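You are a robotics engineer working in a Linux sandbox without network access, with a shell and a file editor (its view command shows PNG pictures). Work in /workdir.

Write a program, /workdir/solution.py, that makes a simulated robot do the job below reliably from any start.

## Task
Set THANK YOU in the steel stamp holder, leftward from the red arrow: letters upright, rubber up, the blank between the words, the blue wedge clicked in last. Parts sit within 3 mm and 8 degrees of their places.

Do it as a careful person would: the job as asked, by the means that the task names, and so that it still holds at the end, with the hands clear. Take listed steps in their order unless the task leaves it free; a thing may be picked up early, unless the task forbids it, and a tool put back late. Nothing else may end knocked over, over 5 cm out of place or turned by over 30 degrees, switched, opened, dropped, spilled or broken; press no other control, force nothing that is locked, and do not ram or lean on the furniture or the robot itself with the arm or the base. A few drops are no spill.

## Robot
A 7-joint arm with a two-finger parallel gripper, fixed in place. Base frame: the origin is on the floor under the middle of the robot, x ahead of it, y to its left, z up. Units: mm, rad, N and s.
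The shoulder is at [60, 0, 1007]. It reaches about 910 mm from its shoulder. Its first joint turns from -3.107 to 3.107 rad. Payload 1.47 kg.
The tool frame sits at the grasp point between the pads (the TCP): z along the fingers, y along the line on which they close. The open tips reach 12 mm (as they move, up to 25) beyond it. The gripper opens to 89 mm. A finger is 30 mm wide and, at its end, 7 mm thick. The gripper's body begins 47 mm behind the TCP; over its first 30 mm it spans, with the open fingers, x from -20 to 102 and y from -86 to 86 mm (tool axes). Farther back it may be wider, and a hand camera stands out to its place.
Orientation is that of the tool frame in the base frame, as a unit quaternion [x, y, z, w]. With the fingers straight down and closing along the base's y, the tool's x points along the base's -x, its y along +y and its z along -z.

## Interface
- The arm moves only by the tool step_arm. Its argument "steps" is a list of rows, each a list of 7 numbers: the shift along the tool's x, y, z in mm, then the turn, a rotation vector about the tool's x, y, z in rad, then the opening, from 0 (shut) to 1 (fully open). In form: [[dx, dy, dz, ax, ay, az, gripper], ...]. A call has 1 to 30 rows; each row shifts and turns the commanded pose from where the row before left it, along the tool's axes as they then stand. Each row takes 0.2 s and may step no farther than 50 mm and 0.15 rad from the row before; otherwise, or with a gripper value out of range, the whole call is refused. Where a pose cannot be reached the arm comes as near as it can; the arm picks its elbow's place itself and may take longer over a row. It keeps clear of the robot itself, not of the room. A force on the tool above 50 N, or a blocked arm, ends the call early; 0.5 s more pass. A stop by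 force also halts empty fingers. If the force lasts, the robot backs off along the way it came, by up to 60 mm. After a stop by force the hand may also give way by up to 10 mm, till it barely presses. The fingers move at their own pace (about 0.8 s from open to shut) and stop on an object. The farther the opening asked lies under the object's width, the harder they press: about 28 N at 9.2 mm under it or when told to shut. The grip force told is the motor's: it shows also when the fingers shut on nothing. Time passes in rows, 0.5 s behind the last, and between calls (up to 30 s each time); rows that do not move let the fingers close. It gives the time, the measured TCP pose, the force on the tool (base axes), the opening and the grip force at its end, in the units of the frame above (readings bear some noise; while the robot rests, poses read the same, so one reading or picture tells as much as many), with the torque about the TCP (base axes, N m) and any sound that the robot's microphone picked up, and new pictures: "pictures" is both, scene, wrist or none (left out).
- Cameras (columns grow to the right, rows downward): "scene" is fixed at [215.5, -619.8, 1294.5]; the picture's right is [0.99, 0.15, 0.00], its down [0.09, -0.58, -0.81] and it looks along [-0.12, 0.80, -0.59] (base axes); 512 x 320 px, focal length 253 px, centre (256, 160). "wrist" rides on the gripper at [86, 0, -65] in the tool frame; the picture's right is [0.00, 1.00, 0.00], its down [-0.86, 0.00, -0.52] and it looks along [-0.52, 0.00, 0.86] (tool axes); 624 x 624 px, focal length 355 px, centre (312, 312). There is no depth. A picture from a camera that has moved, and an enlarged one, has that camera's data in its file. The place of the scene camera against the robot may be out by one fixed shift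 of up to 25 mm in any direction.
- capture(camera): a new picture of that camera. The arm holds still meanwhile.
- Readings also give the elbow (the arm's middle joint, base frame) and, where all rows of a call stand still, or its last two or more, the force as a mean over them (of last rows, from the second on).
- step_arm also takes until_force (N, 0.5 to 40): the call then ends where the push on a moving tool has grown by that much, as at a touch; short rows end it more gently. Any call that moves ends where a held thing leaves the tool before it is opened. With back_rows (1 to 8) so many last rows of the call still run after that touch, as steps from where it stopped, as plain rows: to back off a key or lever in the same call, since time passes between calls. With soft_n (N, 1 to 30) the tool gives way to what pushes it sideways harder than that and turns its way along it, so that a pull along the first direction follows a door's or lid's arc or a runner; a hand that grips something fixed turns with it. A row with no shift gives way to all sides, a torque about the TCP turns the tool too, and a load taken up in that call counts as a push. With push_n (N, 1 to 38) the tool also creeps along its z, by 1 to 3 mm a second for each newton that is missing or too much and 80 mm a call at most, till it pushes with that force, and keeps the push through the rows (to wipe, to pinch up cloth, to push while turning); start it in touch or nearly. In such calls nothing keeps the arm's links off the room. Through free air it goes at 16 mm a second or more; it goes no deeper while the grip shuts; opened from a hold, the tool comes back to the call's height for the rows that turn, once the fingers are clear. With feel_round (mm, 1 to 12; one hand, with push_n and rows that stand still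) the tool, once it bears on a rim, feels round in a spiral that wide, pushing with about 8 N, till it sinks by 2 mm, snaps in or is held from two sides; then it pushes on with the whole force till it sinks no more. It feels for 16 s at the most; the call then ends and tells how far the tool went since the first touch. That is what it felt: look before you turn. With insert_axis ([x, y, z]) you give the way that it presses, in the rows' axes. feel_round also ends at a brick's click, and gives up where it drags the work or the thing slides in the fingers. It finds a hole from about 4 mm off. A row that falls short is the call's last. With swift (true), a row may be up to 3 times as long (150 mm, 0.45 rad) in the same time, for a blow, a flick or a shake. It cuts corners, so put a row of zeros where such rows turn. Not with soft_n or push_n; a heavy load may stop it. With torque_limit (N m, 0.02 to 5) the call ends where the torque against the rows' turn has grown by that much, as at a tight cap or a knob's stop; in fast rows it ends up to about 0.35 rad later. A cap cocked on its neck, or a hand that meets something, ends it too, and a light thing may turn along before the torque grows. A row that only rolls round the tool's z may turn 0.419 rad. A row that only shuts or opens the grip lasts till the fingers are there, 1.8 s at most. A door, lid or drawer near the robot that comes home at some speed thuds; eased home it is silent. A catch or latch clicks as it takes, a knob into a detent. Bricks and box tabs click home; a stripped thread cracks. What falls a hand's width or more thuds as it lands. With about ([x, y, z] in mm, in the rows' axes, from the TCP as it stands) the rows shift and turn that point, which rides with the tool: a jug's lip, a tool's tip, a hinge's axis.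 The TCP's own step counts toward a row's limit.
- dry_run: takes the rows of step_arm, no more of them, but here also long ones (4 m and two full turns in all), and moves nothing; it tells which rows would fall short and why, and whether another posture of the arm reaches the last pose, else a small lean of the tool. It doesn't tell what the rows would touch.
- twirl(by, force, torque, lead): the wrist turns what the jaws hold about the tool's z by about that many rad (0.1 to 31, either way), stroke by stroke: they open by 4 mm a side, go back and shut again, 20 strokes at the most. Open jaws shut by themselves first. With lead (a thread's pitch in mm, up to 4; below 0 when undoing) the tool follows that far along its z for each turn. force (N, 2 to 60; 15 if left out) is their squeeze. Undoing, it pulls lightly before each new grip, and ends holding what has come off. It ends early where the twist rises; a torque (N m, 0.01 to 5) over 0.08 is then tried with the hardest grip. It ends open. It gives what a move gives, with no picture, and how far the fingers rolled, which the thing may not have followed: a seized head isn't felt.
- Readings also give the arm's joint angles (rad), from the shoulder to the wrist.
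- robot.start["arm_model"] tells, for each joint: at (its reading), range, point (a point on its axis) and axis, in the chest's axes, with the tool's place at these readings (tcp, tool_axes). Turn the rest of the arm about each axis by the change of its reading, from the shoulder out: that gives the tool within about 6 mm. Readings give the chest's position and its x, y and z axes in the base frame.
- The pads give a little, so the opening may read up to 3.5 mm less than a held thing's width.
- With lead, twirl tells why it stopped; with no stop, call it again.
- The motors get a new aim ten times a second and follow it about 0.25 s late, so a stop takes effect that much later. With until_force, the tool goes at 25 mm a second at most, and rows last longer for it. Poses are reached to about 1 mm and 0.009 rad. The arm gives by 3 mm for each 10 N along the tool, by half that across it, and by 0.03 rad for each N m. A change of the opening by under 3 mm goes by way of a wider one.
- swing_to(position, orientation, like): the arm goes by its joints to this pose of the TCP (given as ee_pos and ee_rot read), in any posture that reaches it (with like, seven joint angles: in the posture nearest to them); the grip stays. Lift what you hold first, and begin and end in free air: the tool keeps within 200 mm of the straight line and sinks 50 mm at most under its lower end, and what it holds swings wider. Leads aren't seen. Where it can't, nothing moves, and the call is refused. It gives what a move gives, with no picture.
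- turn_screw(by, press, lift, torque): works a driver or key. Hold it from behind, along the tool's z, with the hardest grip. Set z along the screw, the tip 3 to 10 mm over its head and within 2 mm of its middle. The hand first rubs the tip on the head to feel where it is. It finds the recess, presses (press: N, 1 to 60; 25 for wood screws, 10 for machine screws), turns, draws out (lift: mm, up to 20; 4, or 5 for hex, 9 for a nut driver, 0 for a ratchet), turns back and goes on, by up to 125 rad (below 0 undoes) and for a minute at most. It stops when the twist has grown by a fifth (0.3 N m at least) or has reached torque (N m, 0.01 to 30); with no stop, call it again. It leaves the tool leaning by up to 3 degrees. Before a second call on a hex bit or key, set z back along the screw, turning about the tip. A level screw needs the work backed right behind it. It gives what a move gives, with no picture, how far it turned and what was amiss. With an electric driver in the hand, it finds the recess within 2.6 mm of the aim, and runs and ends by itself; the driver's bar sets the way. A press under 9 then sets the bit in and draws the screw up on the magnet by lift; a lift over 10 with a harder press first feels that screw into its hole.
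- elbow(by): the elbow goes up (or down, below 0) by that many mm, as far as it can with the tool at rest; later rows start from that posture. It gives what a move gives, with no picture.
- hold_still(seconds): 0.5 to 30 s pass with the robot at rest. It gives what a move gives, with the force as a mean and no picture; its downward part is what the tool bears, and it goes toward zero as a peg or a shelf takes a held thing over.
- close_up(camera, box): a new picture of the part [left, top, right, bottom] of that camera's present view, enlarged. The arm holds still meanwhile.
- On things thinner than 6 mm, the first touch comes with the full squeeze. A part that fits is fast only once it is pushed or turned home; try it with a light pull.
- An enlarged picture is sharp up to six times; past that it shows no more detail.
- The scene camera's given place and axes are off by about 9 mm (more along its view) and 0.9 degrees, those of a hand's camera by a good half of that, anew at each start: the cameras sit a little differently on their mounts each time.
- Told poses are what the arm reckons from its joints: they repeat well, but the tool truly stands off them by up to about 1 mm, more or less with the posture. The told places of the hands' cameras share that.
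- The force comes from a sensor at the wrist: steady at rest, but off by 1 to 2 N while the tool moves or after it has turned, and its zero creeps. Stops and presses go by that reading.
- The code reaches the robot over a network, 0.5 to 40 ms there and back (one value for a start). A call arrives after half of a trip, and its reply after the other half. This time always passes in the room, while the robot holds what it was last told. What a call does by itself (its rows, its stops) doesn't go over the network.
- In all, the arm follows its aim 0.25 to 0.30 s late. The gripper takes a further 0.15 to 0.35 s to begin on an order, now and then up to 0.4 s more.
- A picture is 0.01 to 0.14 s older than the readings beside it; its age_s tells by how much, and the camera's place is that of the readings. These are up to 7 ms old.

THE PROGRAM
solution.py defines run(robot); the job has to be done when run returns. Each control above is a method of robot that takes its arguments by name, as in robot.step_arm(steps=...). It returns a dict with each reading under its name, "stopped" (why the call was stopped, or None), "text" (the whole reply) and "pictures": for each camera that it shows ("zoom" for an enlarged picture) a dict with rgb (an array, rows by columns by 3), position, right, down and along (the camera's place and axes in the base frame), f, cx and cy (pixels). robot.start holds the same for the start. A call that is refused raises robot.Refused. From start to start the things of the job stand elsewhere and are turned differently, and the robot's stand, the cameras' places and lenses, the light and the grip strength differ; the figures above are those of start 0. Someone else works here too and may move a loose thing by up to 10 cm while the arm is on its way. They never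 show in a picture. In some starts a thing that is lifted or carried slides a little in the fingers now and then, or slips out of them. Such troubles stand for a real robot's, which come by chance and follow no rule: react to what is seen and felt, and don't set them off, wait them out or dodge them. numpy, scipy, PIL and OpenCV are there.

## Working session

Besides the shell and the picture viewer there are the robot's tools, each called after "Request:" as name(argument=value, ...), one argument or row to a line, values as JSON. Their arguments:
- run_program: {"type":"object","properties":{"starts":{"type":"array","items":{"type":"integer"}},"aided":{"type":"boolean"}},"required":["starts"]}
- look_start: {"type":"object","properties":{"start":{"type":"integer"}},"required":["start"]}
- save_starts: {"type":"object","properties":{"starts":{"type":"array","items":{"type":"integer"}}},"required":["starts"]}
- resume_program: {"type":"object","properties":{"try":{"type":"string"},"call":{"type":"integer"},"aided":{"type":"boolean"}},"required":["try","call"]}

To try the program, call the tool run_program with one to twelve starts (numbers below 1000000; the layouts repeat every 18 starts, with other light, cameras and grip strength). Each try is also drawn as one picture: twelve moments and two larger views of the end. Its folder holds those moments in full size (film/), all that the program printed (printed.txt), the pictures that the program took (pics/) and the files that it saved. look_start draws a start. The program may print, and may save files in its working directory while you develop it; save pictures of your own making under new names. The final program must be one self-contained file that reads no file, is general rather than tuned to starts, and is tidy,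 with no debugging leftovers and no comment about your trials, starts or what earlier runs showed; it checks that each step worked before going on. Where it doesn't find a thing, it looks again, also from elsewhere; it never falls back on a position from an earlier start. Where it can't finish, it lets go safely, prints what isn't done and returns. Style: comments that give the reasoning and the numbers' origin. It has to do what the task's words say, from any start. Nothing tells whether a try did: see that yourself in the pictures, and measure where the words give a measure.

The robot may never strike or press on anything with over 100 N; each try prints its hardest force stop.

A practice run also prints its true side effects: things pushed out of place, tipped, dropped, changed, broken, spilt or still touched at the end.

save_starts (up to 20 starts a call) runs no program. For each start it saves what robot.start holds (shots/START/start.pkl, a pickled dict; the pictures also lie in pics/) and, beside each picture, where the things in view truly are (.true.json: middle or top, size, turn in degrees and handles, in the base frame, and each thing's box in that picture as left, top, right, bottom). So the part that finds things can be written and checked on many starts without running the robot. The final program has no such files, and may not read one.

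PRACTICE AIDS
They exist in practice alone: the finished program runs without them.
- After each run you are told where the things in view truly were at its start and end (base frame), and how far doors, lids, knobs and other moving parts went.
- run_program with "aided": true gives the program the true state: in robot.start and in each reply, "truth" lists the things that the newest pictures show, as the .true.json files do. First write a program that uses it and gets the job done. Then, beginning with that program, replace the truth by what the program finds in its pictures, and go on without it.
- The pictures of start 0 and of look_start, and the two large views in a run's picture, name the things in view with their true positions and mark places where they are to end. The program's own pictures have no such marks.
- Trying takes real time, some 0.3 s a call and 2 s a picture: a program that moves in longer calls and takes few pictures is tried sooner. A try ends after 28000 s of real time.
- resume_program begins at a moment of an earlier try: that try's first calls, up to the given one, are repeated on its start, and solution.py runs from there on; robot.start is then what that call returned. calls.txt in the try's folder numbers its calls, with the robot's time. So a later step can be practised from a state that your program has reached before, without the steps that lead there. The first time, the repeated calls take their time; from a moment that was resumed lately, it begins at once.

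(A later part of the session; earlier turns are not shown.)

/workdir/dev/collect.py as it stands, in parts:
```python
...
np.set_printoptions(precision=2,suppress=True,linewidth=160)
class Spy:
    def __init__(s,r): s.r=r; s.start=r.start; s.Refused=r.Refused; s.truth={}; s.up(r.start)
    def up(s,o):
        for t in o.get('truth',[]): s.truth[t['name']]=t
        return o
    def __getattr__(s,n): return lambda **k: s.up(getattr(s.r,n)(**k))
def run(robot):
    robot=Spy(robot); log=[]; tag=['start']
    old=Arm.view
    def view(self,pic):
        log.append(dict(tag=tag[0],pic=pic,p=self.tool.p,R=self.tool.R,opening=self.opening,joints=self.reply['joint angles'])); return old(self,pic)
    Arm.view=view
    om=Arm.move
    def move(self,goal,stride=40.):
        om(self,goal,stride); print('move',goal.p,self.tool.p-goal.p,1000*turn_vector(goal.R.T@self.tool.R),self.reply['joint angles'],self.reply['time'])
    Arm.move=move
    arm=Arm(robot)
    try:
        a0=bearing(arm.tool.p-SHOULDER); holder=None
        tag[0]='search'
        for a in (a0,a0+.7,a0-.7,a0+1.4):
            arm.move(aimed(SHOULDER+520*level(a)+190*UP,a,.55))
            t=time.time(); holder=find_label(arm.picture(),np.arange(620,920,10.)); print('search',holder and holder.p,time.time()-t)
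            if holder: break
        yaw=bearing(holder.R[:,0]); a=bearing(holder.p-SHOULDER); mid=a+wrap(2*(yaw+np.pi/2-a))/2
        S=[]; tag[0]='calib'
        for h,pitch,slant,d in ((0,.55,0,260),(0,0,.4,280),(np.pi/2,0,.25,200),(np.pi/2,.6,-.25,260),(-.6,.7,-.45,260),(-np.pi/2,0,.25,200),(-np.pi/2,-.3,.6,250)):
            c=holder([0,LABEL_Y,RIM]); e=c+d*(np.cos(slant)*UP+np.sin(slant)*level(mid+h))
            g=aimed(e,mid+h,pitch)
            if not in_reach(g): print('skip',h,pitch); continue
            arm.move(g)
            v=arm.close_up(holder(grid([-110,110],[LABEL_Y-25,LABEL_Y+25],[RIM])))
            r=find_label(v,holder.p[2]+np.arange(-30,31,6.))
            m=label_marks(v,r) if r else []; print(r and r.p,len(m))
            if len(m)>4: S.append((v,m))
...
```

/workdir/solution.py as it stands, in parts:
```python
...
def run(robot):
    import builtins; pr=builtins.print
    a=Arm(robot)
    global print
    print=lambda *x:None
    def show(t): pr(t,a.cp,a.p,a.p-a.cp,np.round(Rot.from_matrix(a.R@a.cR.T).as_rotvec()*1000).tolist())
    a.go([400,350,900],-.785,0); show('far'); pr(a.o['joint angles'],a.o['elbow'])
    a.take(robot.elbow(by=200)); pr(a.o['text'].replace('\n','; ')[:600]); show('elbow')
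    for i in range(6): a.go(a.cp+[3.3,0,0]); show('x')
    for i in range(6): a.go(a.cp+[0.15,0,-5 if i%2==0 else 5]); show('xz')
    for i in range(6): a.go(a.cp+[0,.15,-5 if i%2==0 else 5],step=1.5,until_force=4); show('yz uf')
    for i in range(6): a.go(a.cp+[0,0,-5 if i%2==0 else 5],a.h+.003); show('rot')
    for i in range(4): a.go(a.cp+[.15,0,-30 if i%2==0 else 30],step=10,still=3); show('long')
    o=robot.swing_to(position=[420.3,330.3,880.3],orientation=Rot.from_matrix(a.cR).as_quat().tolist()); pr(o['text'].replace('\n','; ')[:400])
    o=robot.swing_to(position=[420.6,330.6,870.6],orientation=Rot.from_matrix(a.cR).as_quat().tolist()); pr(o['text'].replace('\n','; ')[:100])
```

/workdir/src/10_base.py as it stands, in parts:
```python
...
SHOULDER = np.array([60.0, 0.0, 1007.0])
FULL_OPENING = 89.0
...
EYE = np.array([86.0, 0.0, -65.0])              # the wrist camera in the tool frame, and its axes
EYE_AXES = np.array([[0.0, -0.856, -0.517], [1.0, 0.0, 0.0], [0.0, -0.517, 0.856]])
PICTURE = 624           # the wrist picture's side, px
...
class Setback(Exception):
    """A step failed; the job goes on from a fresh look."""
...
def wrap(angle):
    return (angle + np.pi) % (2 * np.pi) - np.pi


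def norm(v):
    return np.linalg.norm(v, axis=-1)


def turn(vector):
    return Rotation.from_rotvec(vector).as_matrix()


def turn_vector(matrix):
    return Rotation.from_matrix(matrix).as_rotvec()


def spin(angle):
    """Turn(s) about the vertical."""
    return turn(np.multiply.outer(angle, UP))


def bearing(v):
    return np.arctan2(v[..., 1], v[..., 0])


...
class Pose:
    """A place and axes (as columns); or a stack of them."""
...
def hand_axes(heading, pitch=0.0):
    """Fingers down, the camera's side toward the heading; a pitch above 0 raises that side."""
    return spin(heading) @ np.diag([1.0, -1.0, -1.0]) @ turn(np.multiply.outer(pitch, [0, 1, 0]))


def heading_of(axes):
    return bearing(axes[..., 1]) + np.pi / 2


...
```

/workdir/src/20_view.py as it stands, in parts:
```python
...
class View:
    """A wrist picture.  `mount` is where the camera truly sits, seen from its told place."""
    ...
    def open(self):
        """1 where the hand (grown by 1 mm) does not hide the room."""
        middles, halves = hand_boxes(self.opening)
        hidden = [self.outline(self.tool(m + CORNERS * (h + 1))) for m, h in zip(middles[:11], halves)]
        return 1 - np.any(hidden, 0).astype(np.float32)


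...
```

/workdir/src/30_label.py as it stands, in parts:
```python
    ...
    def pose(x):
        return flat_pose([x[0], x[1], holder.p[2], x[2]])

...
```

```bash
cd /workdir; cat > src/60_arm.py <<'E'
# ---------------------------------------------------------------------------------- the arm
class Arm:
    """Moves, the grip and pictures.

    Rows count from the commanded pose, which is never told and which the tool misses by a scatter
    of about 0.5 mm.  So `aim` follows the rows sent and is drawn part of the way to each reading.
    """

    def __init__(self, robot):
        self.robot = robot
        self.mount = Pose(np.zeros(3), np.eye(3))
        self.white = None
        self.grip = 1.0
        self.sounds = []
        self.note(robot.start)
        self.aim = self.tool
        self.first_view = self.view(robot.start["pictures"]["wrist"])

    def note(self, reply):
        self.reply = reply
        self.tool = Pose(np.array(reply["ee_pos"], float), Rotation.from_quat(reply["ee_rot"]).as_matrix())
        self.opening = float(reply["grip_width"])
        self.sounds += [line for line in reply["text"].splitlines() if line.startswith("heard")]

    def path(self, start, goal, stride, turn_stride=0.125):
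        """Poses along the straight line, turning the way round that the last joint allows."""
        twist = -self.reply["joint angles"][6] if start is self.aim else 0.0
        near = bearing(start.p - SHOULDER)
        far = near + wrap(bearing(goal.p - SHOULDER) - near)
        swing = far + wrap(heading_of(goal.R) - far) - near - twist - wrap(heading_of(start.R) - near - twist)
        lean = turn_vector((spin(swing) @ start.R).T @ goal.R)
        count = int(np.ceil(max(norm(goal.p - start.p) / stride, np.hypot(swing, norm(lean)) / turn_stride, 1)))
        # Long moves begin and end with half a row, to spare what is held a jolt.
        shares = np.r_[np.arange(0.5, count), count] if count > 2 and stride > 6 else np.arange(count) + 1
        return [Pose(start.p + s * (goal.p - start.p), spin(s * swing) @ start.R @ turn(s * lean))
                for s in shares / count]

    def rows(self, poses):
        steps = [a.inverse @ b for a, b in zip([self.aim, *poses], poses)]
        return [[*step.p.tolist(), *turn_vector(step.R).tolist(), self.grip] for step in steps]

    def follow(self, poses, **options):
        """Go through the poses, a row for each; returns why that was stopped, or None."""
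        for first in range(0, len(poses), 30):
            batch = poses[first:first + 30]
            self.note(self.robot.step_arm(steps=self.rows(batch), pictures="none", **options))
            start, goal = self.aim, batch[-1]
            miss = turn_vector(goal.R.T @ self.tool.R)
            axes = goal.R @ turn(0.25 * miss) if norm(miss) < 0.02 else self.tool.R
            if self.reply["stopped"] or "out of reach" in self.reply["text"]:
                self.aim = Pose(self.tool.p, axes)
                return self.reply["stopped"] or "out of reach"
            # An error in the aim's axes adds to that of its place with the length of the move.
            trust = 0.4 if norm(goal.p - start.p) < 100 and norm(self.tool.p - goal.p) < 2 else 0.8
            self.aim = Pose(goal.p + trust * (self.tool.p - goal.p), axes)
        return None

    def move(self, goal, stride=40.0):
        """Go straight there through free air."""
        trouble = self.follow(self.path(self.aim, goal, stride))
        if trouble or norm(self.tool.p - goal.p) > 6:
            raise Setback(f"a move fell short ({trouble})")

    def feel(self, goal, force, stride=1.5):
        """Go toward the goal until the push has grown by this force; tells whether it was stopped."""
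        return self.follow(self.path(self.aim, goal, stride), until_force=force) is not None

    def fly(self, goal):
        """Go there by the joints, high above the table.

        Straight moves let the elbow drift out sideways; this also brings it back up, with the arm
        in one upright plane.
        """
        toward = float(bearing(goal.p - SHOULDER))
        like = [toward, 0.2, 0.0, 1.9, 0.0, 0.9, float(wrap(toward - heading_of(goal.R)))]
        try:
            self.note(self.robot.swing_to(position=goal.p.tolist(), like=like,
                                          orientation=Rotation.from_matrix(goal.R).as_quat().tolist()))
        except self.robot.Refused:
            return self.move(goal)
        if self.reply["stopped"] or norm(self.tool.p - goal.p) > 6:
            self.aim = self.tool
            raise Setback(f"a swing fell short ({self.reply['stopped']})")
        self.aim = goal

    def set_opening(self, opening):
        self.grip = float(np.clip(opening / FULL_OPENING, 0, 1))
        self.follow([self.aim] * 2)

    def can_pass(self, goals):
        """Ask the robot whether straight moves get it through these poses."""
        poses = []
        for start, goal in zip([self.aim, *goals], goals):
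            poses += self.path(start, goal, 400.0, 0.8)
        return "fall short" not in self.robot.dry_run(steps=self.rows(poses))["text"]

    def view(self, picture):
        return View(picture, self.tool, self.opening, self.mount, self.white)

    def picture(self):
        return self.view(self.robot.capture(camera="wrist")["pictures"]["wrist"])

    def close_up(self, points):
        """An enlarged picture that takes in these points, as far as the camera's view does."""
        pixels = self.first_view.pixels(points, self.tool @ Pose(EYE, EYE_AXES) @ self.mount)
        pixels = np.clip(pixels, 0, PICTURE)
        side = int(np.clip(np.ptp(pixels, axis=0).max(), PICTURE / 6, PICTURE - 2))
        left, top = (int(x) for x in np.clip((pixels.min(0) + pixels.max(0) - side) / 2, 0, PICTURE - side))
        reply = self.robot.close_up(camera="wrist", box=[left, top, left + side, top + side])
        return self.view(reply["pictures"]["zoom"])


def aimed(eye, heading, pitch):
    """The tool's pose(s) with the camera at this place."""
    axes = hand_axes(heading, pitch)
    return Pose(eye - axes @ EYE, axes)


E
python3 - <<'E'
s=open('dev/collect.py').read()
s=s.replace("om=Arm.move","om=Arm.fly").replace("def move(self,goal,stride=40.):","def move(self,goal):").replace("om(self,goal,stride)","om(self,goal)").replace("Arm.move=move","Arm.fly=move").replace("arm.move(","arm.fly(")
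s=s.replace("class Spy:","import builtins\n_f=[]\ndef print(*a):\n    if not _f: _f.append(open('dbg.txt','w'))\n    builtins.print(*a,file=_f[0],flush=True)\nclass Spy:")
s=s.replace("(0,.55,0,260)","(0,.45,0.05,280)").replace("(-.6,.7,-.45,260)","(-1.2,.65,-.35,260)")
open('dev/collect.py','w').write(s)
E
cat src/10_base.py src/20_view.py src/30_label.py src/60_arm.py dev/collect.py > solution.py
```

```text
(no output)
```

Request:
run_program(
  starts=[6,8],
  aided=true,
)

```text
start 6: the program ran to its end; ended at 57 s after 54 calls; force stops 0; side effects: none; picture: runs/011_start6/film.png
truly, at the start (base frame, mm): letter t block middle [468.0, 251.0, 777.0], turned -119.0 degrees; letter h block middle [472.0, 197.0, 777.0], turned -57.0 degrees; letter a block middle [498.0, 300.0, 777.0], turned -165.0 degrees; letter n block middle [803.0, 93.0, 777.0], turned -38.0 degrees; letter k block middle [776.0, 58.0, 777.0], turned -132.0 degrees; blank stamp block middle [581.0, 85.0, 776.0], turned 48.0 degrees; letter y block middle [658.0, 13.0, 777.0], turned 36.0 degrees; letter o block middle [407.0, 331.0, 777.0], turned 150.0 degrees; letter u block middle [693.0, -16.0, 777.0], turned 12.0 degrees; blue wedge middle [816.0, 128.0, 767.0], turned 35.0 degrees; letter f block middle [546.0, 215.0, 785.0], turned -45.0 degrees; letter e block middle [658.0, 191.0, 785.0], turned -45.0 degrees; letter stamp rack middle [658.0, 191.0, 767.0], turned -45.0 degrees; letter l block middle [667.0, 269.0, 785.0], turned -45.0 degrees; steel stamp holder middle [488.0, 417.0, 769.0], turned -45.0 degrees
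truly, at the end (base frame, mm): letter t block middle [468.0, 251.0, 777.0], turned -119.0 degrees; letter h block middle [472.0, 197.0, 777.0], turned -57.0 degrees; letter a block middle [498.0, 300.0, 777.0], turned -165.0 degrees; letter n block middle [803.0, 93.0, 777.0], turned -38.0 degrees; letter k block middle [776.0, 58.0, 777.0], turned -132.0 degrees; blank stamp block middle [581.0, 85.0, 776.0], turned 48.0 degrees; letter y block middle [658.0, 13.0, 777.0], turned 36.0 degrees; letter o block middle [407.0, 331.0, 777.0], turned 150.0 degrees; letter u block middle [693.0, -16.0, 777.0], turned 12.0 degrees; blue wedge middle [816.0, 128.0, 767.0], turned 35.0 degrees; steel stamp holder middle [488.0, 417.0, 769.0], turned -45.0 degrees; letter l block middle [667.0, 269.0, 785.0], turned -45.0 degrees; letter e block middle [658.0, 191.0, 785.0], turned -45.0 degrees; letter stamp rack middle [658.0, 191.0, 767.0], turned -45.0 degrees
truly, parts that move: inner tile bottom flap turns from 180 (shut) to 0 (open) degrees: 12.1 at the start, 12.1 to 12.1 on the way, 12.1 at the end; inner tile left flap turns from 180 (shut) to 0 (open) degrees: 16.1 at the start, 16.1 to 16.1 on the way, 16.1 at the end; outer tile bottom flap turns from 180 (shut) to 0 (open) degrees: 10.1 at the start, 10.1 to 10.1 on the way, 10.1 at the end

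start 8: the program ran to its end; ended at 65 s after 60 calls; force stops 0; side effects: none; picture: runs/011_start8/film.png
truly, at the start (base frame, mm): letter t block middle [528.0, 222.0, 769.0], turned 140.0 degrees; letter h block middle [447.0, 236.0, 777.0], turned 99.0 degrees; letter a block middle [601.0, 3.0, 777.0], turned 98.0 degrees; letter n block middle [750.0, -19.0, 777.0], turned 140.0 degrees; letter k block middle [499.0, 182.0, 777.0], turned 119.0 degrees; blank stamp block middle [753.0, -89.0, 776.0], turned -59.0 degrees; letter y block middle [733.0, 128.0, 786.0], turned 45.0 degrees; letter o block middle [633.0, 232.0, 785.0], turned -45.0 degrees; letter u block middle [541.0, 32.0, 777.0], turned 99.0 degrees; blue wedge middle [842.0, 45.0, 778.0], turned 103.0 degrees; steel stamp holder middle [488.0, 347.0, 769.0], turned -45.0 degrees; letter f block middle [546.0, 144.0, 785.0], turned -45.0 degrees
truly, at the end (base frame, mm): letter t block middle [528.0, 222.0, 769.0], turned 140.0 degrees; letter h block middle [447.0, 236.0, 777.0], turned 99.0 degrees; letter a block middle [601.0, 3.0, 777.0], turned 98.0 degrees; letter n block middle [750.0, -19.0, 777.0], turned 140.0 degrees; letter k block middle [499.0, 182.0, 777.0], turned 119.0 degrees; blank stamp block middle [753.0, -89.0, 776.0], turned -59.0 degrees; letter y block middle [733.0, 128.0, 786.0], turned 45.0 degrees; letter o block middle [633.0, 232.0, 785.0], turned -45.0 degrees; letter u block middle [541.0, 32.0, 777.0], turned 99.0 degrees; blue wedge middle [842.0, 45.0, 778.0], turned 103.0 degrees; steel stamp holder middle [488.0, 347.0, 769.0], turned -45.0 degrees; letter f block middle [546.0, 144.0, 785.0], turned -45.0 degrees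; letter l block middle [667.0, 198.0, 785.0], turned -45.0 degrees; letter e block middle [658.0, 120.0, 785.0], turned -45.0 degrees; letter stamp rack middle [658.0, 120.0, 767.0], turned -45.0 degrees
truly, parts that move: inner tile bottom flap turns from 180 (shut) to 0 (open) degrees: 12.1 at the start, 12.1 to 12.1 on the way, 12.1 at the end; inner tile left flap turns from 180 (shut) to 0 (open) degrees: 16.1 at the start, 16.1 to 16.1 on the way, 16.1 at the end; outer tile bottom flap turns from 180 (shut) to 0 (open) degrees: 10.1 at the start, 10.1 to 10.1 on the way, 10.1 at the end
```

```bash
cd /workdir; head -24 runs/011_start6/dbg.txt | cut -c1-150; tail -3 runs/011_start6/dbg.txt; grep CAL runs/011_start8/dbg.txt
```

```text
move [ 533.07   85.07 1096.63] [-0.27 -0.07  0.87] [-0.45 -1.11  0.99] [0.185, -0.391, -0.005, 2.271, -0.007, 0.714, 0.009] 3.9
search None 2.0015203952789307
move [ 367.02  369.83 1096.63] [ 0.98 -1.03 -0.13] [0.4  1.16 1.9 ] [0.848, -0.391, 0.023, 2.272, 0.019, 0.709, -0.016] 7.3
search [494.44 424.02 771.94] 1.480374813079834
move [453.18 383.15 973.65] [ 1.12 -1.15 -0.65] [ 0.97 -0.5  -2.23] [0.782, -0.007, -0.014, 2.204, 0.01, 0.494, -0.023] 9.0
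[495.83 424.39 770.89] 9
move [494.54 424.12 982.83] [-0.14 -0.62 -0.13] [-4.46  0.33 -3.39] [0.78, 0.471, -0.007, 1.363, 0.0, 1.307, -0.01] 11.7
[499.77 428.46 767.44] 9
move [503.87 381.96 918.72] [ 0.23 -0.16  0.48] [-2.62 -1.08 -1.64] [0.67, 0.426, 0.049, 1.616, -0.024, 1.1, -1.628] 14.4
None 0
move [547.56 337.85 939.65] [-0.06 -0.45 -0.05] [ 2.65  1.67 -0.71] [0.065, 0.663, 0.483, 1.339, 0.286, 1.396, -1.946] 16.0
[489.82 424.67 773.63] 9
move [370.14 456.07 930.38] [ 0.16 -0.27 -0.18] [ 0.06  1.58 -2.59] [1.206, 0.328, 0.002, 1.82, -0.724, 1.152, 1.983] 21.3
[494.38 418.31 771.02] 9
move [452.47 433.85 918.72] [-0.47  0.05 -0.02] [ 1.08 -2.62 -1.64] [0.85, 0.424, -0.017, 1.621, 0.009, 1.096, 1.62] 23.0
None 0
move [506.17 379.64 959.59] [-0.77  0.66  0.61] [-3.29  0.95 -2.71] [0.431, 0.449, 0.211, 1.491, 0.213, 1.269, 1.342] 24.2
[501.48 409.65 764.42] 9
CAL [-1.6   5.96 15.08] [4.86 1.18 7.52] [487.95 417.2  766.46] -45.647651669296266 0.53850411404276 [488.0, 417.0, 769.0]
move [ 165.56  417.7  1101.53] [-0.56 -0.5   0.47] [-1.24  4.43  1.07] [1.304, -0.51, 0.017, 2.297, 0.01, 0.901, -0.005] 26.7
move [ 368.32  300.93 1101.53] [ 0.48 -0.33  0.17] [-1.83 -1.95  0.78] [0.754, -0.506, 0.016, 2.292, 0.009, 0.906, -0.007] 28.1
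move [ 480.14   95.39 1101.53] [ 0.26  0.71 -0.43] [-1.78 -1.67  0.86] [0.22, -0.504, 0.005, 2.293, 0.0, 0.904, 0.003] 30.2
move [ 468.04 -138.28 1101.53] [-0.84 -0.12  0.47] [ 0.76 -0.39 -0.99] [-0.318, -0.506, -0.009, 2.292, -0.005, 0.908, 0.002] 31.6
move [573.12 -73.22 939.95] [-0.42  1.42 -1.35] [-4.65 -6.89  4.43] [-0.173, 0.009, 0.023, 2.215, 0.073, 0.628, -0.211] 32.9
move [354.25 267.42 939.95] [0.95 0.28 0.45] [ 0.86 -0.06  1.12] [1.007, -0.414, -0.246, 2.608, -0.271, 0.658, 0.424] 52.7
move [399.82 204.19 939.95] [ 0.38 -0.09 -0.05] [-1.76  3.03 -1.26] [-0.093, -0.487, 0.595, 2.597, 0.529, 0.721, -0.62] 54.7
move [291.43 321.88 939.95] [0.67 0.32 0.25] [-2.11 -3.28  3.19] [1.147, -0.412, -0.175, 2.611, -0.227, 0.658, 0.394] 56.9
CAL [ 2.57 -1.27 -5.86] [-8.63 -2.84 11.94] [488.41 346.96 768.35] -45.153331997756474 0.14676907432029737 [488.0, 347.0, 769.0]
```

```bash
cd /workdir && ls -la . src dev runs && cat src/10_base.py src/20_view.py
```

```text
.:
total 60
drwxr-xr-x  8 agent agent  4096 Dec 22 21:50 .
drwxr-xr-x 22 root  root   4096 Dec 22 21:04 ..
drwxr-xr-x  2 agent agent  4096 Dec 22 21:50 dev
drwxr-xr-x  2 agent agent  4096 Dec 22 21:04 pics
drwxr-xr-x 14 agent agent  4096 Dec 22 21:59 runs
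drwxr-xr-x 20 agent agent  4096 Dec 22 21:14 shots
-rw-r--r--  1 agent agent 27348 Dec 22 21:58 solution.py
drwxr-xr-x  2 agent agent  4096 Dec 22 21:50 src
drwxr-xr-x  3 agent agent  4096 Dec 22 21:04 start0

dev:
total 23348
drwxr-xr-x 2 agent agent    4096 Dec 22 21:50 .
drwxr-xr-x 8 agent agent    4096 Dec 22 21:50 ..
-rw-r--r-- 1 agent agent 2487770 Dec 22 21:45 a.png
-rw-r--r-- 1 agent agent 2513593 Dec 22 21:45 b.png
-rw-r--r-- 1 agent agent    2423 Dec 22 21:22 base.py
-rw-r--r-- 1 agent agent     360 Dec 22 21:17 cams.py
-rw-r--r-- 1 agent agent    3280 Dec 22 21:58 collect.py
-rw-r--r-- 1 agent agent    1478 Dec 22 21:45 geo.py
-rw-r--r-- 1 agent agent    3704 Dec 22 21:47 geo2.py
-rw-r--r-- 1 agent agent 3465716 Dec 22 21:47 glyphs.pkl
-rw-r--r-- 1 agent agent 1165709 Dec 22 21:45 label.png
-rw-r--r-- 1 agent agent     399 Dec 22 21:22 m.py
-rw-r--r-- 1 agent agent     956 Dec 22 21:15 mont.py
-rw-r--r-- 1 agent agent   23328 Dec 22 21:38 p.txt
-rw-r--r-- 1 agent agent 4399118 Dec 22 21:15 s.png
-rw-r--r-- 1 agent agent     358 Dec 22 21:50 t1.py
-rw-r--r-- 1 agent agent 4866646 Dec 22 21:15 w0.png
-rw-r--r-- 1 agent agent 4923893 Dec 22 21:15 w1.png

runs:
total 56
drwxr-xr-x 14 agent agent 4096 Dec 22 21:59 .
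drwxr-xr-x  8 agent agent 4096 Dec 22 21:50 ..
drwxr-xr-x  3 agent agent 4096 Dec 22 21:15 002_start1
drwxr-xr-x  3 agent agent 4096 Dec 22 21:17 003_start3
drwxr-xr-x  4 agent agent 4096 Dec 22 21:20 004_start0
drwxr-xr-x  4 agent agent 4096 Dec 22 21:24 005_start3
drwxr-xr-x  4 agent agent 4096 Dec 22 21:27 006_start0
drwxr-xr-x  4 agent agent 4096 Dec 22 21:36 007_start0
drwxr-xr-x  4 agent agent 4096 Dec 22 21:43 008_start0
drwxr-xr-x  4 agent agent 4096 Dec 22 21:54 009_start3
drwxr-xr-x  4 agent agent 4096 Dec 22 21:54 009_start7
drwxr-xr-x  4 agent agent 4096 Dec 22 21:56 010_start9
drwxr-xr-x  4 agent agent 4096 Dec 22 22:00 011_start6
drwxr-xr-x  4 agent agent 4096 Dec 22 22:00 011_start8

src:
total 40
drwxr-xr-x 2 agent agent 4096 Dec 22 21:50 .
drwxr-xr-x 8 agent agent 4096 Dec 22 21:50 ..
-rw-r--r-- 1 agent agent 8811 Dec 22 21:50 10_base.py
-rw-r--r-- 1 agent agent 3061 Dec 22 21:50 20_view.py
-rw-r--r-- 1 agent agent 6279 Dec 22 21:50 30_label.py
-rw-r--r-- 1 agent agent 5917 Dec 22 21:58 60_arm.py
"""Set THANK YOU in the steel stamp holder and lock the row with the blue wedge.

The wrist camera finds the holder by its label and is calibrated on that label.  Parts are found in
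pairs of close-ups: letters by their rubber faces, the blank, the wedge and fallen blocks as boxes
of known size.  Each part is looked at again just before it is taken.  One that lies, is hemmed in
or stands too far away is first stood on a free patch of the table.  It is then lowered into the
slot, slid up to its neighbour and checked there.

Units: mm, rad, N.  Sizes of the things were measured in close-ups; the robot's are from its data
sheet where no other source is named.
"""
import itertools
from dataclasses import dataclass, replace
from functools import cached_property, lru_cache

import cv2
import numpy as np
from scipy.optimize import least_squares
from scipy.spatial.transform import Rotation

# ---------------------------------------------------------------------------------- the things
ROW = ["T", "H", "A", "N", "K", "blank", "Y", "O", "U", "wedge"]

# A part's axes: x along the row, y toward the letter's head, z toward the rubber.
LETTER_SIZE = np.array([18.0, 22.0, 34.0])      # 32 of wood, 1 of pink sheet, 1 of raised letter
SIZES = {"blank": np.array([18.0, 22.0, 32.0]), "wedge": np.array([14.0, 22.0, 36.0])}

# The holder's frame lies on the table under the slot's middle: x toward the red arrow, y away from
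# the label.  A part with these very axes stands upright as the label is read.
HOLDER_SIZE = np.array([202.4, 58.0, 18.0])
HOLDER_MIDDLE = np.array([0.0, -5.0, 9.0])
SLOT_END, SLOT_FLOOR, RIM = 89.4, 6.0, 18.0     # the slot is 178.8 by 22.8: play of 2.8 and 0.8
LABEL_Y = -22.9                                 # the label's middle line; it is 179 by 17

RACK_SIZE = np.array([250.0, 175.0, 14.0])
POCKET_FLOOR = 8.0


def arc(x, y, rx, ry, start, end):
    angles = np.radians(np.linspace(start, end, 17))
    return [(x + rx * np.cos(a), y + ry * np.sin(a)) for a in angles]


# Letters as strokes in a unit square, for the rubber faces and for the label's words.
STROKES = {
    "A": [[(0, 0), (.5, 1), (1, 0)], [(.2, .3), (.8, .3)]],
    "D": [[(0, 0), *arc(.4, .5, .6, .5, -90, 90), (0, 1), (0, 0)]],
    "E": [[(1, 1), (0, 1), (0, 0), (1, 0)], [(0, .5), (.8, .5)]],
    "F": [[(1, 1), (0, 1), (0, 0)], [(0, .5), (.8, .5)]],
    "G": [[*arc(.53, .5, .53, .5, 40, 325), (1, .45), (.6, .45)]],
    "H": [[(0, 0), (0, 1)], [(1, 0), (1, 1)], [(0, .5), (1, .5)]],
    "I": [[(.5, 0), (.5, 1)]],
    "K": [[(0, 0), (0, 1)], [(1, 1), (0, .4)], [(.35, .6), (1, 0)]],
    "L": [[(0, 1), (0, 0), (1, 0)]],
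    "N": [[(0, 0), (0, 1), (1, 0), (1, 1)]],
    "O": [arc(.5, .5, .5, .5, 0, 180), arc(.5, .5, .5, .5, 180, 360)],
    "R": [[(0, 0), (0, 1), *arc(.6, .73, .35, .27, 90, -90), (0, .46)], [(.55, .46), (1, 0)]],
    "S": [arc(.5, .76, .46, .24, 20, 270) + arc(.5, .26, .5, .26, 90, -160)],
    "T": [[(0, 1), (1, 1)], [(.5, 1), (.5, 0)]],
    "U": [[(0, 1), *arc(.5, .3, .5, .3, 180, 360), (1, 1)]],
    "W": [[(0, 1), (.23, 0), (.5, 1), (.77, 0), (1, 1)]],
    "Y": [[(0, 1), (.5, .45), (1, 1)], [(.5, .45), (.5, 0)]],
}
STAMPS = "THANKYOUEFL"                          # the kit's letters; E, F and L are to be left alone

# ---------------------------------------------------------------------------------- the robot
SHOULDER = np.array([60.0, 0.0, 1007.0])
FULL_OPENING = 89.0
TIP = 25.2              # fingertips beyond the TCP at openings up to 45 (felt on the table)
EYE = np.array([86.0, 0.0, -65.0])              # the wrist camera in the tool frame, and its axes
EYE_AXES = np.array([[0.0, -0.856, -0.517], [1.0, 0.0, 0.0], [0.0, -0.517, 0.856]])
PICTURE = 624           # the wrist picture's side, px
UP = np.array([0.0, 0.0, 1.0])


class GiveUp(Exception):
    """The job cannot be finished."""


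class Setback(Exception):
    """A step failed; the job goes on from a fresh look."""


# ---------------------------------------------------------------------------------- geometry
def wrap(angle):
    return (angle + np.pi) % (2 * np.pi) - np.pi


def norm(v):
    return np.linalg.norm(v, axis=-1)


def turn(vector):
    return Rotation.from_rotvec(vector).as_matrix()


def turn_vector(matrix):
    return Rotation.from_matrix(matrix).as_rotvec()


def spin(angle):
    """Turn(s) about the vertical."""
    return turn(np.multiply.outer(angle, UP))


def bearing(v):
    return np.arctan2(v[..., 1], v[..., 0])


def level(angle):
    return np.array([np.cos(angle), np.sin(angle), 0.0])


def grid(*axes):
    """All combinations of the axes' values, one to a row."""
    return np.stack(np.meshgrid(*axes, indexing="ij"), -1).reshape(-1, len(axes)).astype(float)


def sheet(xs, ys, z=0.0):
    """A level sheet of points, laid out as a picture with a row for each y."""
    x, y = np.meshgrid(xs, ys)
    return np.stack([x, y, np.full(x.shape, z)], -1)


@dataclass(frozen=True, eq=False)
class Pose:
    """A place and axes (as columns); or a stack of them."""
    p: np.ndarray
    R: np.ndarray

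    def __matmul__(self, other):
        return Pose(self.p + (self.R @ other.p[..., None])[..., 0], self.R @ other.R)

    def __getitem__(self, index):
        return Pose(self.p[index], self.R[index])

    def __call__(self, points):
        """Points of this frame in the outer frame; a stack gives one set for each pose."""
        origin = self.p if self.p.ndim == 1 else self.p[:, None]
        return np.asarray(points, float) @ np.swapaxes(self.R, -1, -2) + origin

    @property
    def inverse(self):
        back = np.swapaxes(self.R, -1, -2)
        return Pose(-(back @ self.p[..., None])[..., 0], back)

    def shifted(self, by):
        return Pose(self.p + by, self.R)


def flat_pose(x):
    """Pose(s) from x, y, z and a turn about the vertical."""
    x = np.asarray(x, float)
    return Pose(x[..., :3], spin(x[..., 3]))


def hand_axes(heading, pitch=0.0):
    """Fingers down, the camera's side toward the heading; a pitch above 0 raises that side."""
    return spin(heading) @ np.diag([1.0, -1.0, -1.0]) @ turn(np.multiply.outer(pitch, [0, 1, 0]))


def heading_of(axes):
    return bearing(axes[..., 1]) + np.pi / 2


def in_reach(tool):
    """Whether the arm gets there with something to spare.

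    By the arm's model the wrist lies 247 behind the TCP and 76 off the tool's axis, and at most 649
    from the shoulder.  The last joint ends where the camera's side faces the robot.
    """
    flange = tool.p - 247 * tool.R[..., 2] - SHOULDER
    along = (flange * tool.R[..., 2]).sum(-1)
    wrist = np.hypot(along, np.sqrt(norm(flange) ** 2 - along ** 2) - 76)
    twist = wrap(heading_of(tool.R) - bearing(tool.p - SHOULDER))
    return (wrist < 634) & (norm(flange[..., :2]) > 235) & (abs(twist) < 2.5)


def hand_boxes(opening):
    """The hand as boxes in the tool frame (middles, half sizes), from its outline in pictures."""
    w = opening / 2
    tip = np.interp(opening, [0, 35, 45, 62, 89], [TIP, TIP, 24.1, 21.3, 12.6])
    # (half width, outer y, rear z, front z) of a finger's plate, back, knuckle and outer link
    finger = [(16, w + 7.5, tip - 40, tip), (9, w + 14.5, tip - 45, tip - 14),
              (16, w + 17, -50, tip - 34), (8, w + 32, -70, tip - 44), (8, w + 54, -80, tip - 58)]
    spans = [[(-x, x), sorted((side * w, side * y)), (rear, front)]
             for x, y, rear, front in finger for side in (1, -1)]
    spans += [[(-30, 30), (-53, 53), (-100, -45)],      # body
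              [(-40, 40), (-50, 50), (-290, -100)],     # wrist
              [(-60, -30), (-20, 20), (-130, -76)],     # box on the hand's back
              [(72, 112), (-25, 25), (-110, -62)]]      # camera
    spans = np.array(spans, float)
    return spans.mean(2), (spans[..., 1] - spans[..., 0]) / 2


CORNERS = grid([-1, 1], [-1, 1], [-1, 1])


def climb(score, start, spread, rounds=14, crowd=120):
    """Maximise a score that rates many guesses at once (cross-entropy method)."""
    rng = np.random.default_rng(0)
    best = mean = np.array(start, float)
    spread = np.array(spread, float)
    shape = np.eye(len(mean))
    for _ in range(rounds):
        steps = rng.multivariate_normal(np.zeros(len(mean)), shape, crowd)
        guesses = np.vstack([mean + steps * spread, mean, best])
        values = score(guesses)
        best, top = guesses[values.argmax()], values.max()
        elite = steps[np.argsort(-values[:crowd])[:crowd // 8]]
        mean = mean + elite.mean(0) * spread
        shape = 0.25 * shape + 0.75 * elite.T @ elite / len(elite)
    return best, top


def correlation(samples, pattern):
    a = samples - samples.mean(-1, keepdims=True)
    b = pattern - pattern.mean()
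    return a @ b / (norm(a) * norm(b) + 1e-6)


def blur(image, sigma):
    return cv2.GaussianBlur(image, (0, 0), sigma)


# ---------------------------------------------------------------------------------- pictures
class View:
    """A wrist picture.  `mount` is where the camera truly sits, seen from its told place."""

    def __init__(self, picture, tool, opening, mount, white=None):
        self.rgb = np.asarray(picture["rgb"], np.float32)
        self.f = float(picture["f"])
        self.middle = np.array([picture["cx"], picture["cy"]]) - 0.5
        axes = np.column_stack([picture[k] for k in ("right", "down", "along")])
        self.told = Pose(np.array(picture["position"], float), turn(turn_vector(axes)))
        self.eye = self.told @ mount
        self.tool, self.opening, self.white = tool, opening, white

    def pixels(self, points, eye=None):
        eye = self.eye if eye is None else eye
        local = (points - eye.p) @ eye.R
        return self.f * local[..., :2] / np.maximum(local[..., 2:], 1.0) + self.middle

    def point(self, pixels, z):
        """Where the pixels' rays meet the level z."""
        flat = (np.asarray(pixels, float) - self.middle) / self.f
        rays = np.concatenate([flat, np.ones_like(flat[..., :1])], -1) @ self.eye.R.T
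        return self.eye.p + rays * ((z - self.eye.p[2]) / np.minimum(rays[..., 2], -1e-3))[..., None]

    def scale(self, point):
        """Pixels to a mm there."""
        return self.f / max((point - self.eye.p) @ self.eye.R[:, 2], 1.0)

    def sample(self, image, points):
        return lookup(image, self.pixels(points))

    def outline(self, points):
        """Mask of the points' convex hull."""
        mask = np.zeros(self.rgb.shape[:2], np.uint8)
        pixels = np.clip(self.pixels(points), -2e4, 2e4)
        cv2.fillConvexPoly(mask, cv2.convexHull(np.round(pixels).astype(np.int32)), 1)
        return mask > 0

    @cached_property
    def open(self):
        """1 where the hand (grown by 1 mm) does not hide the room."""
        middles, halves = hand_boxes(self.opening)
        hidden = [self.outline(self.tool(m + CORNERS * (h + 1))) for m, h in zip(middles[:11], halves)]
        return 1 - np.any(hidden, 0).astype(np.float32)


def lookup(image, pixels):
    """The picture's values at any array of pixels; 0 outside it."""
    flat = pixels.reshape(-1, 2).astype(np.float32)
    padded = np.pad(flat, ((0, -len(flat) % 1024), (0, 0)))      # remap takes sides under 32767
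    values = cv2.remap(image, padded.reshape(-1, 1024, 2), None, cv2.INTER_LINEAR)
    return values.reshape(-1, *image.shape[2:])[:len(flat)].reshape(pixels.shape[:-1] + image.shape[2:])


def stroke_distance(points, letter, corner, size):
    """How far points lie from the strokes of a letter drawn in the given box."""
    nearest = np.full(points.shape[:-1], np.inf)
    for stroke in STROKES[letter]:
        stroke = np.array(stroke) * size + corner
        for a, b in zip(stroke, stroke[1:]):
            share = np.clip((points - a) @ (b - a) / ((b - a) @ (b - a) + 1e-9), 0, 1)
            nearest = np.minimum(nearest, norm(points - a - share[..., None] * (b - a)))
    return nearest
```

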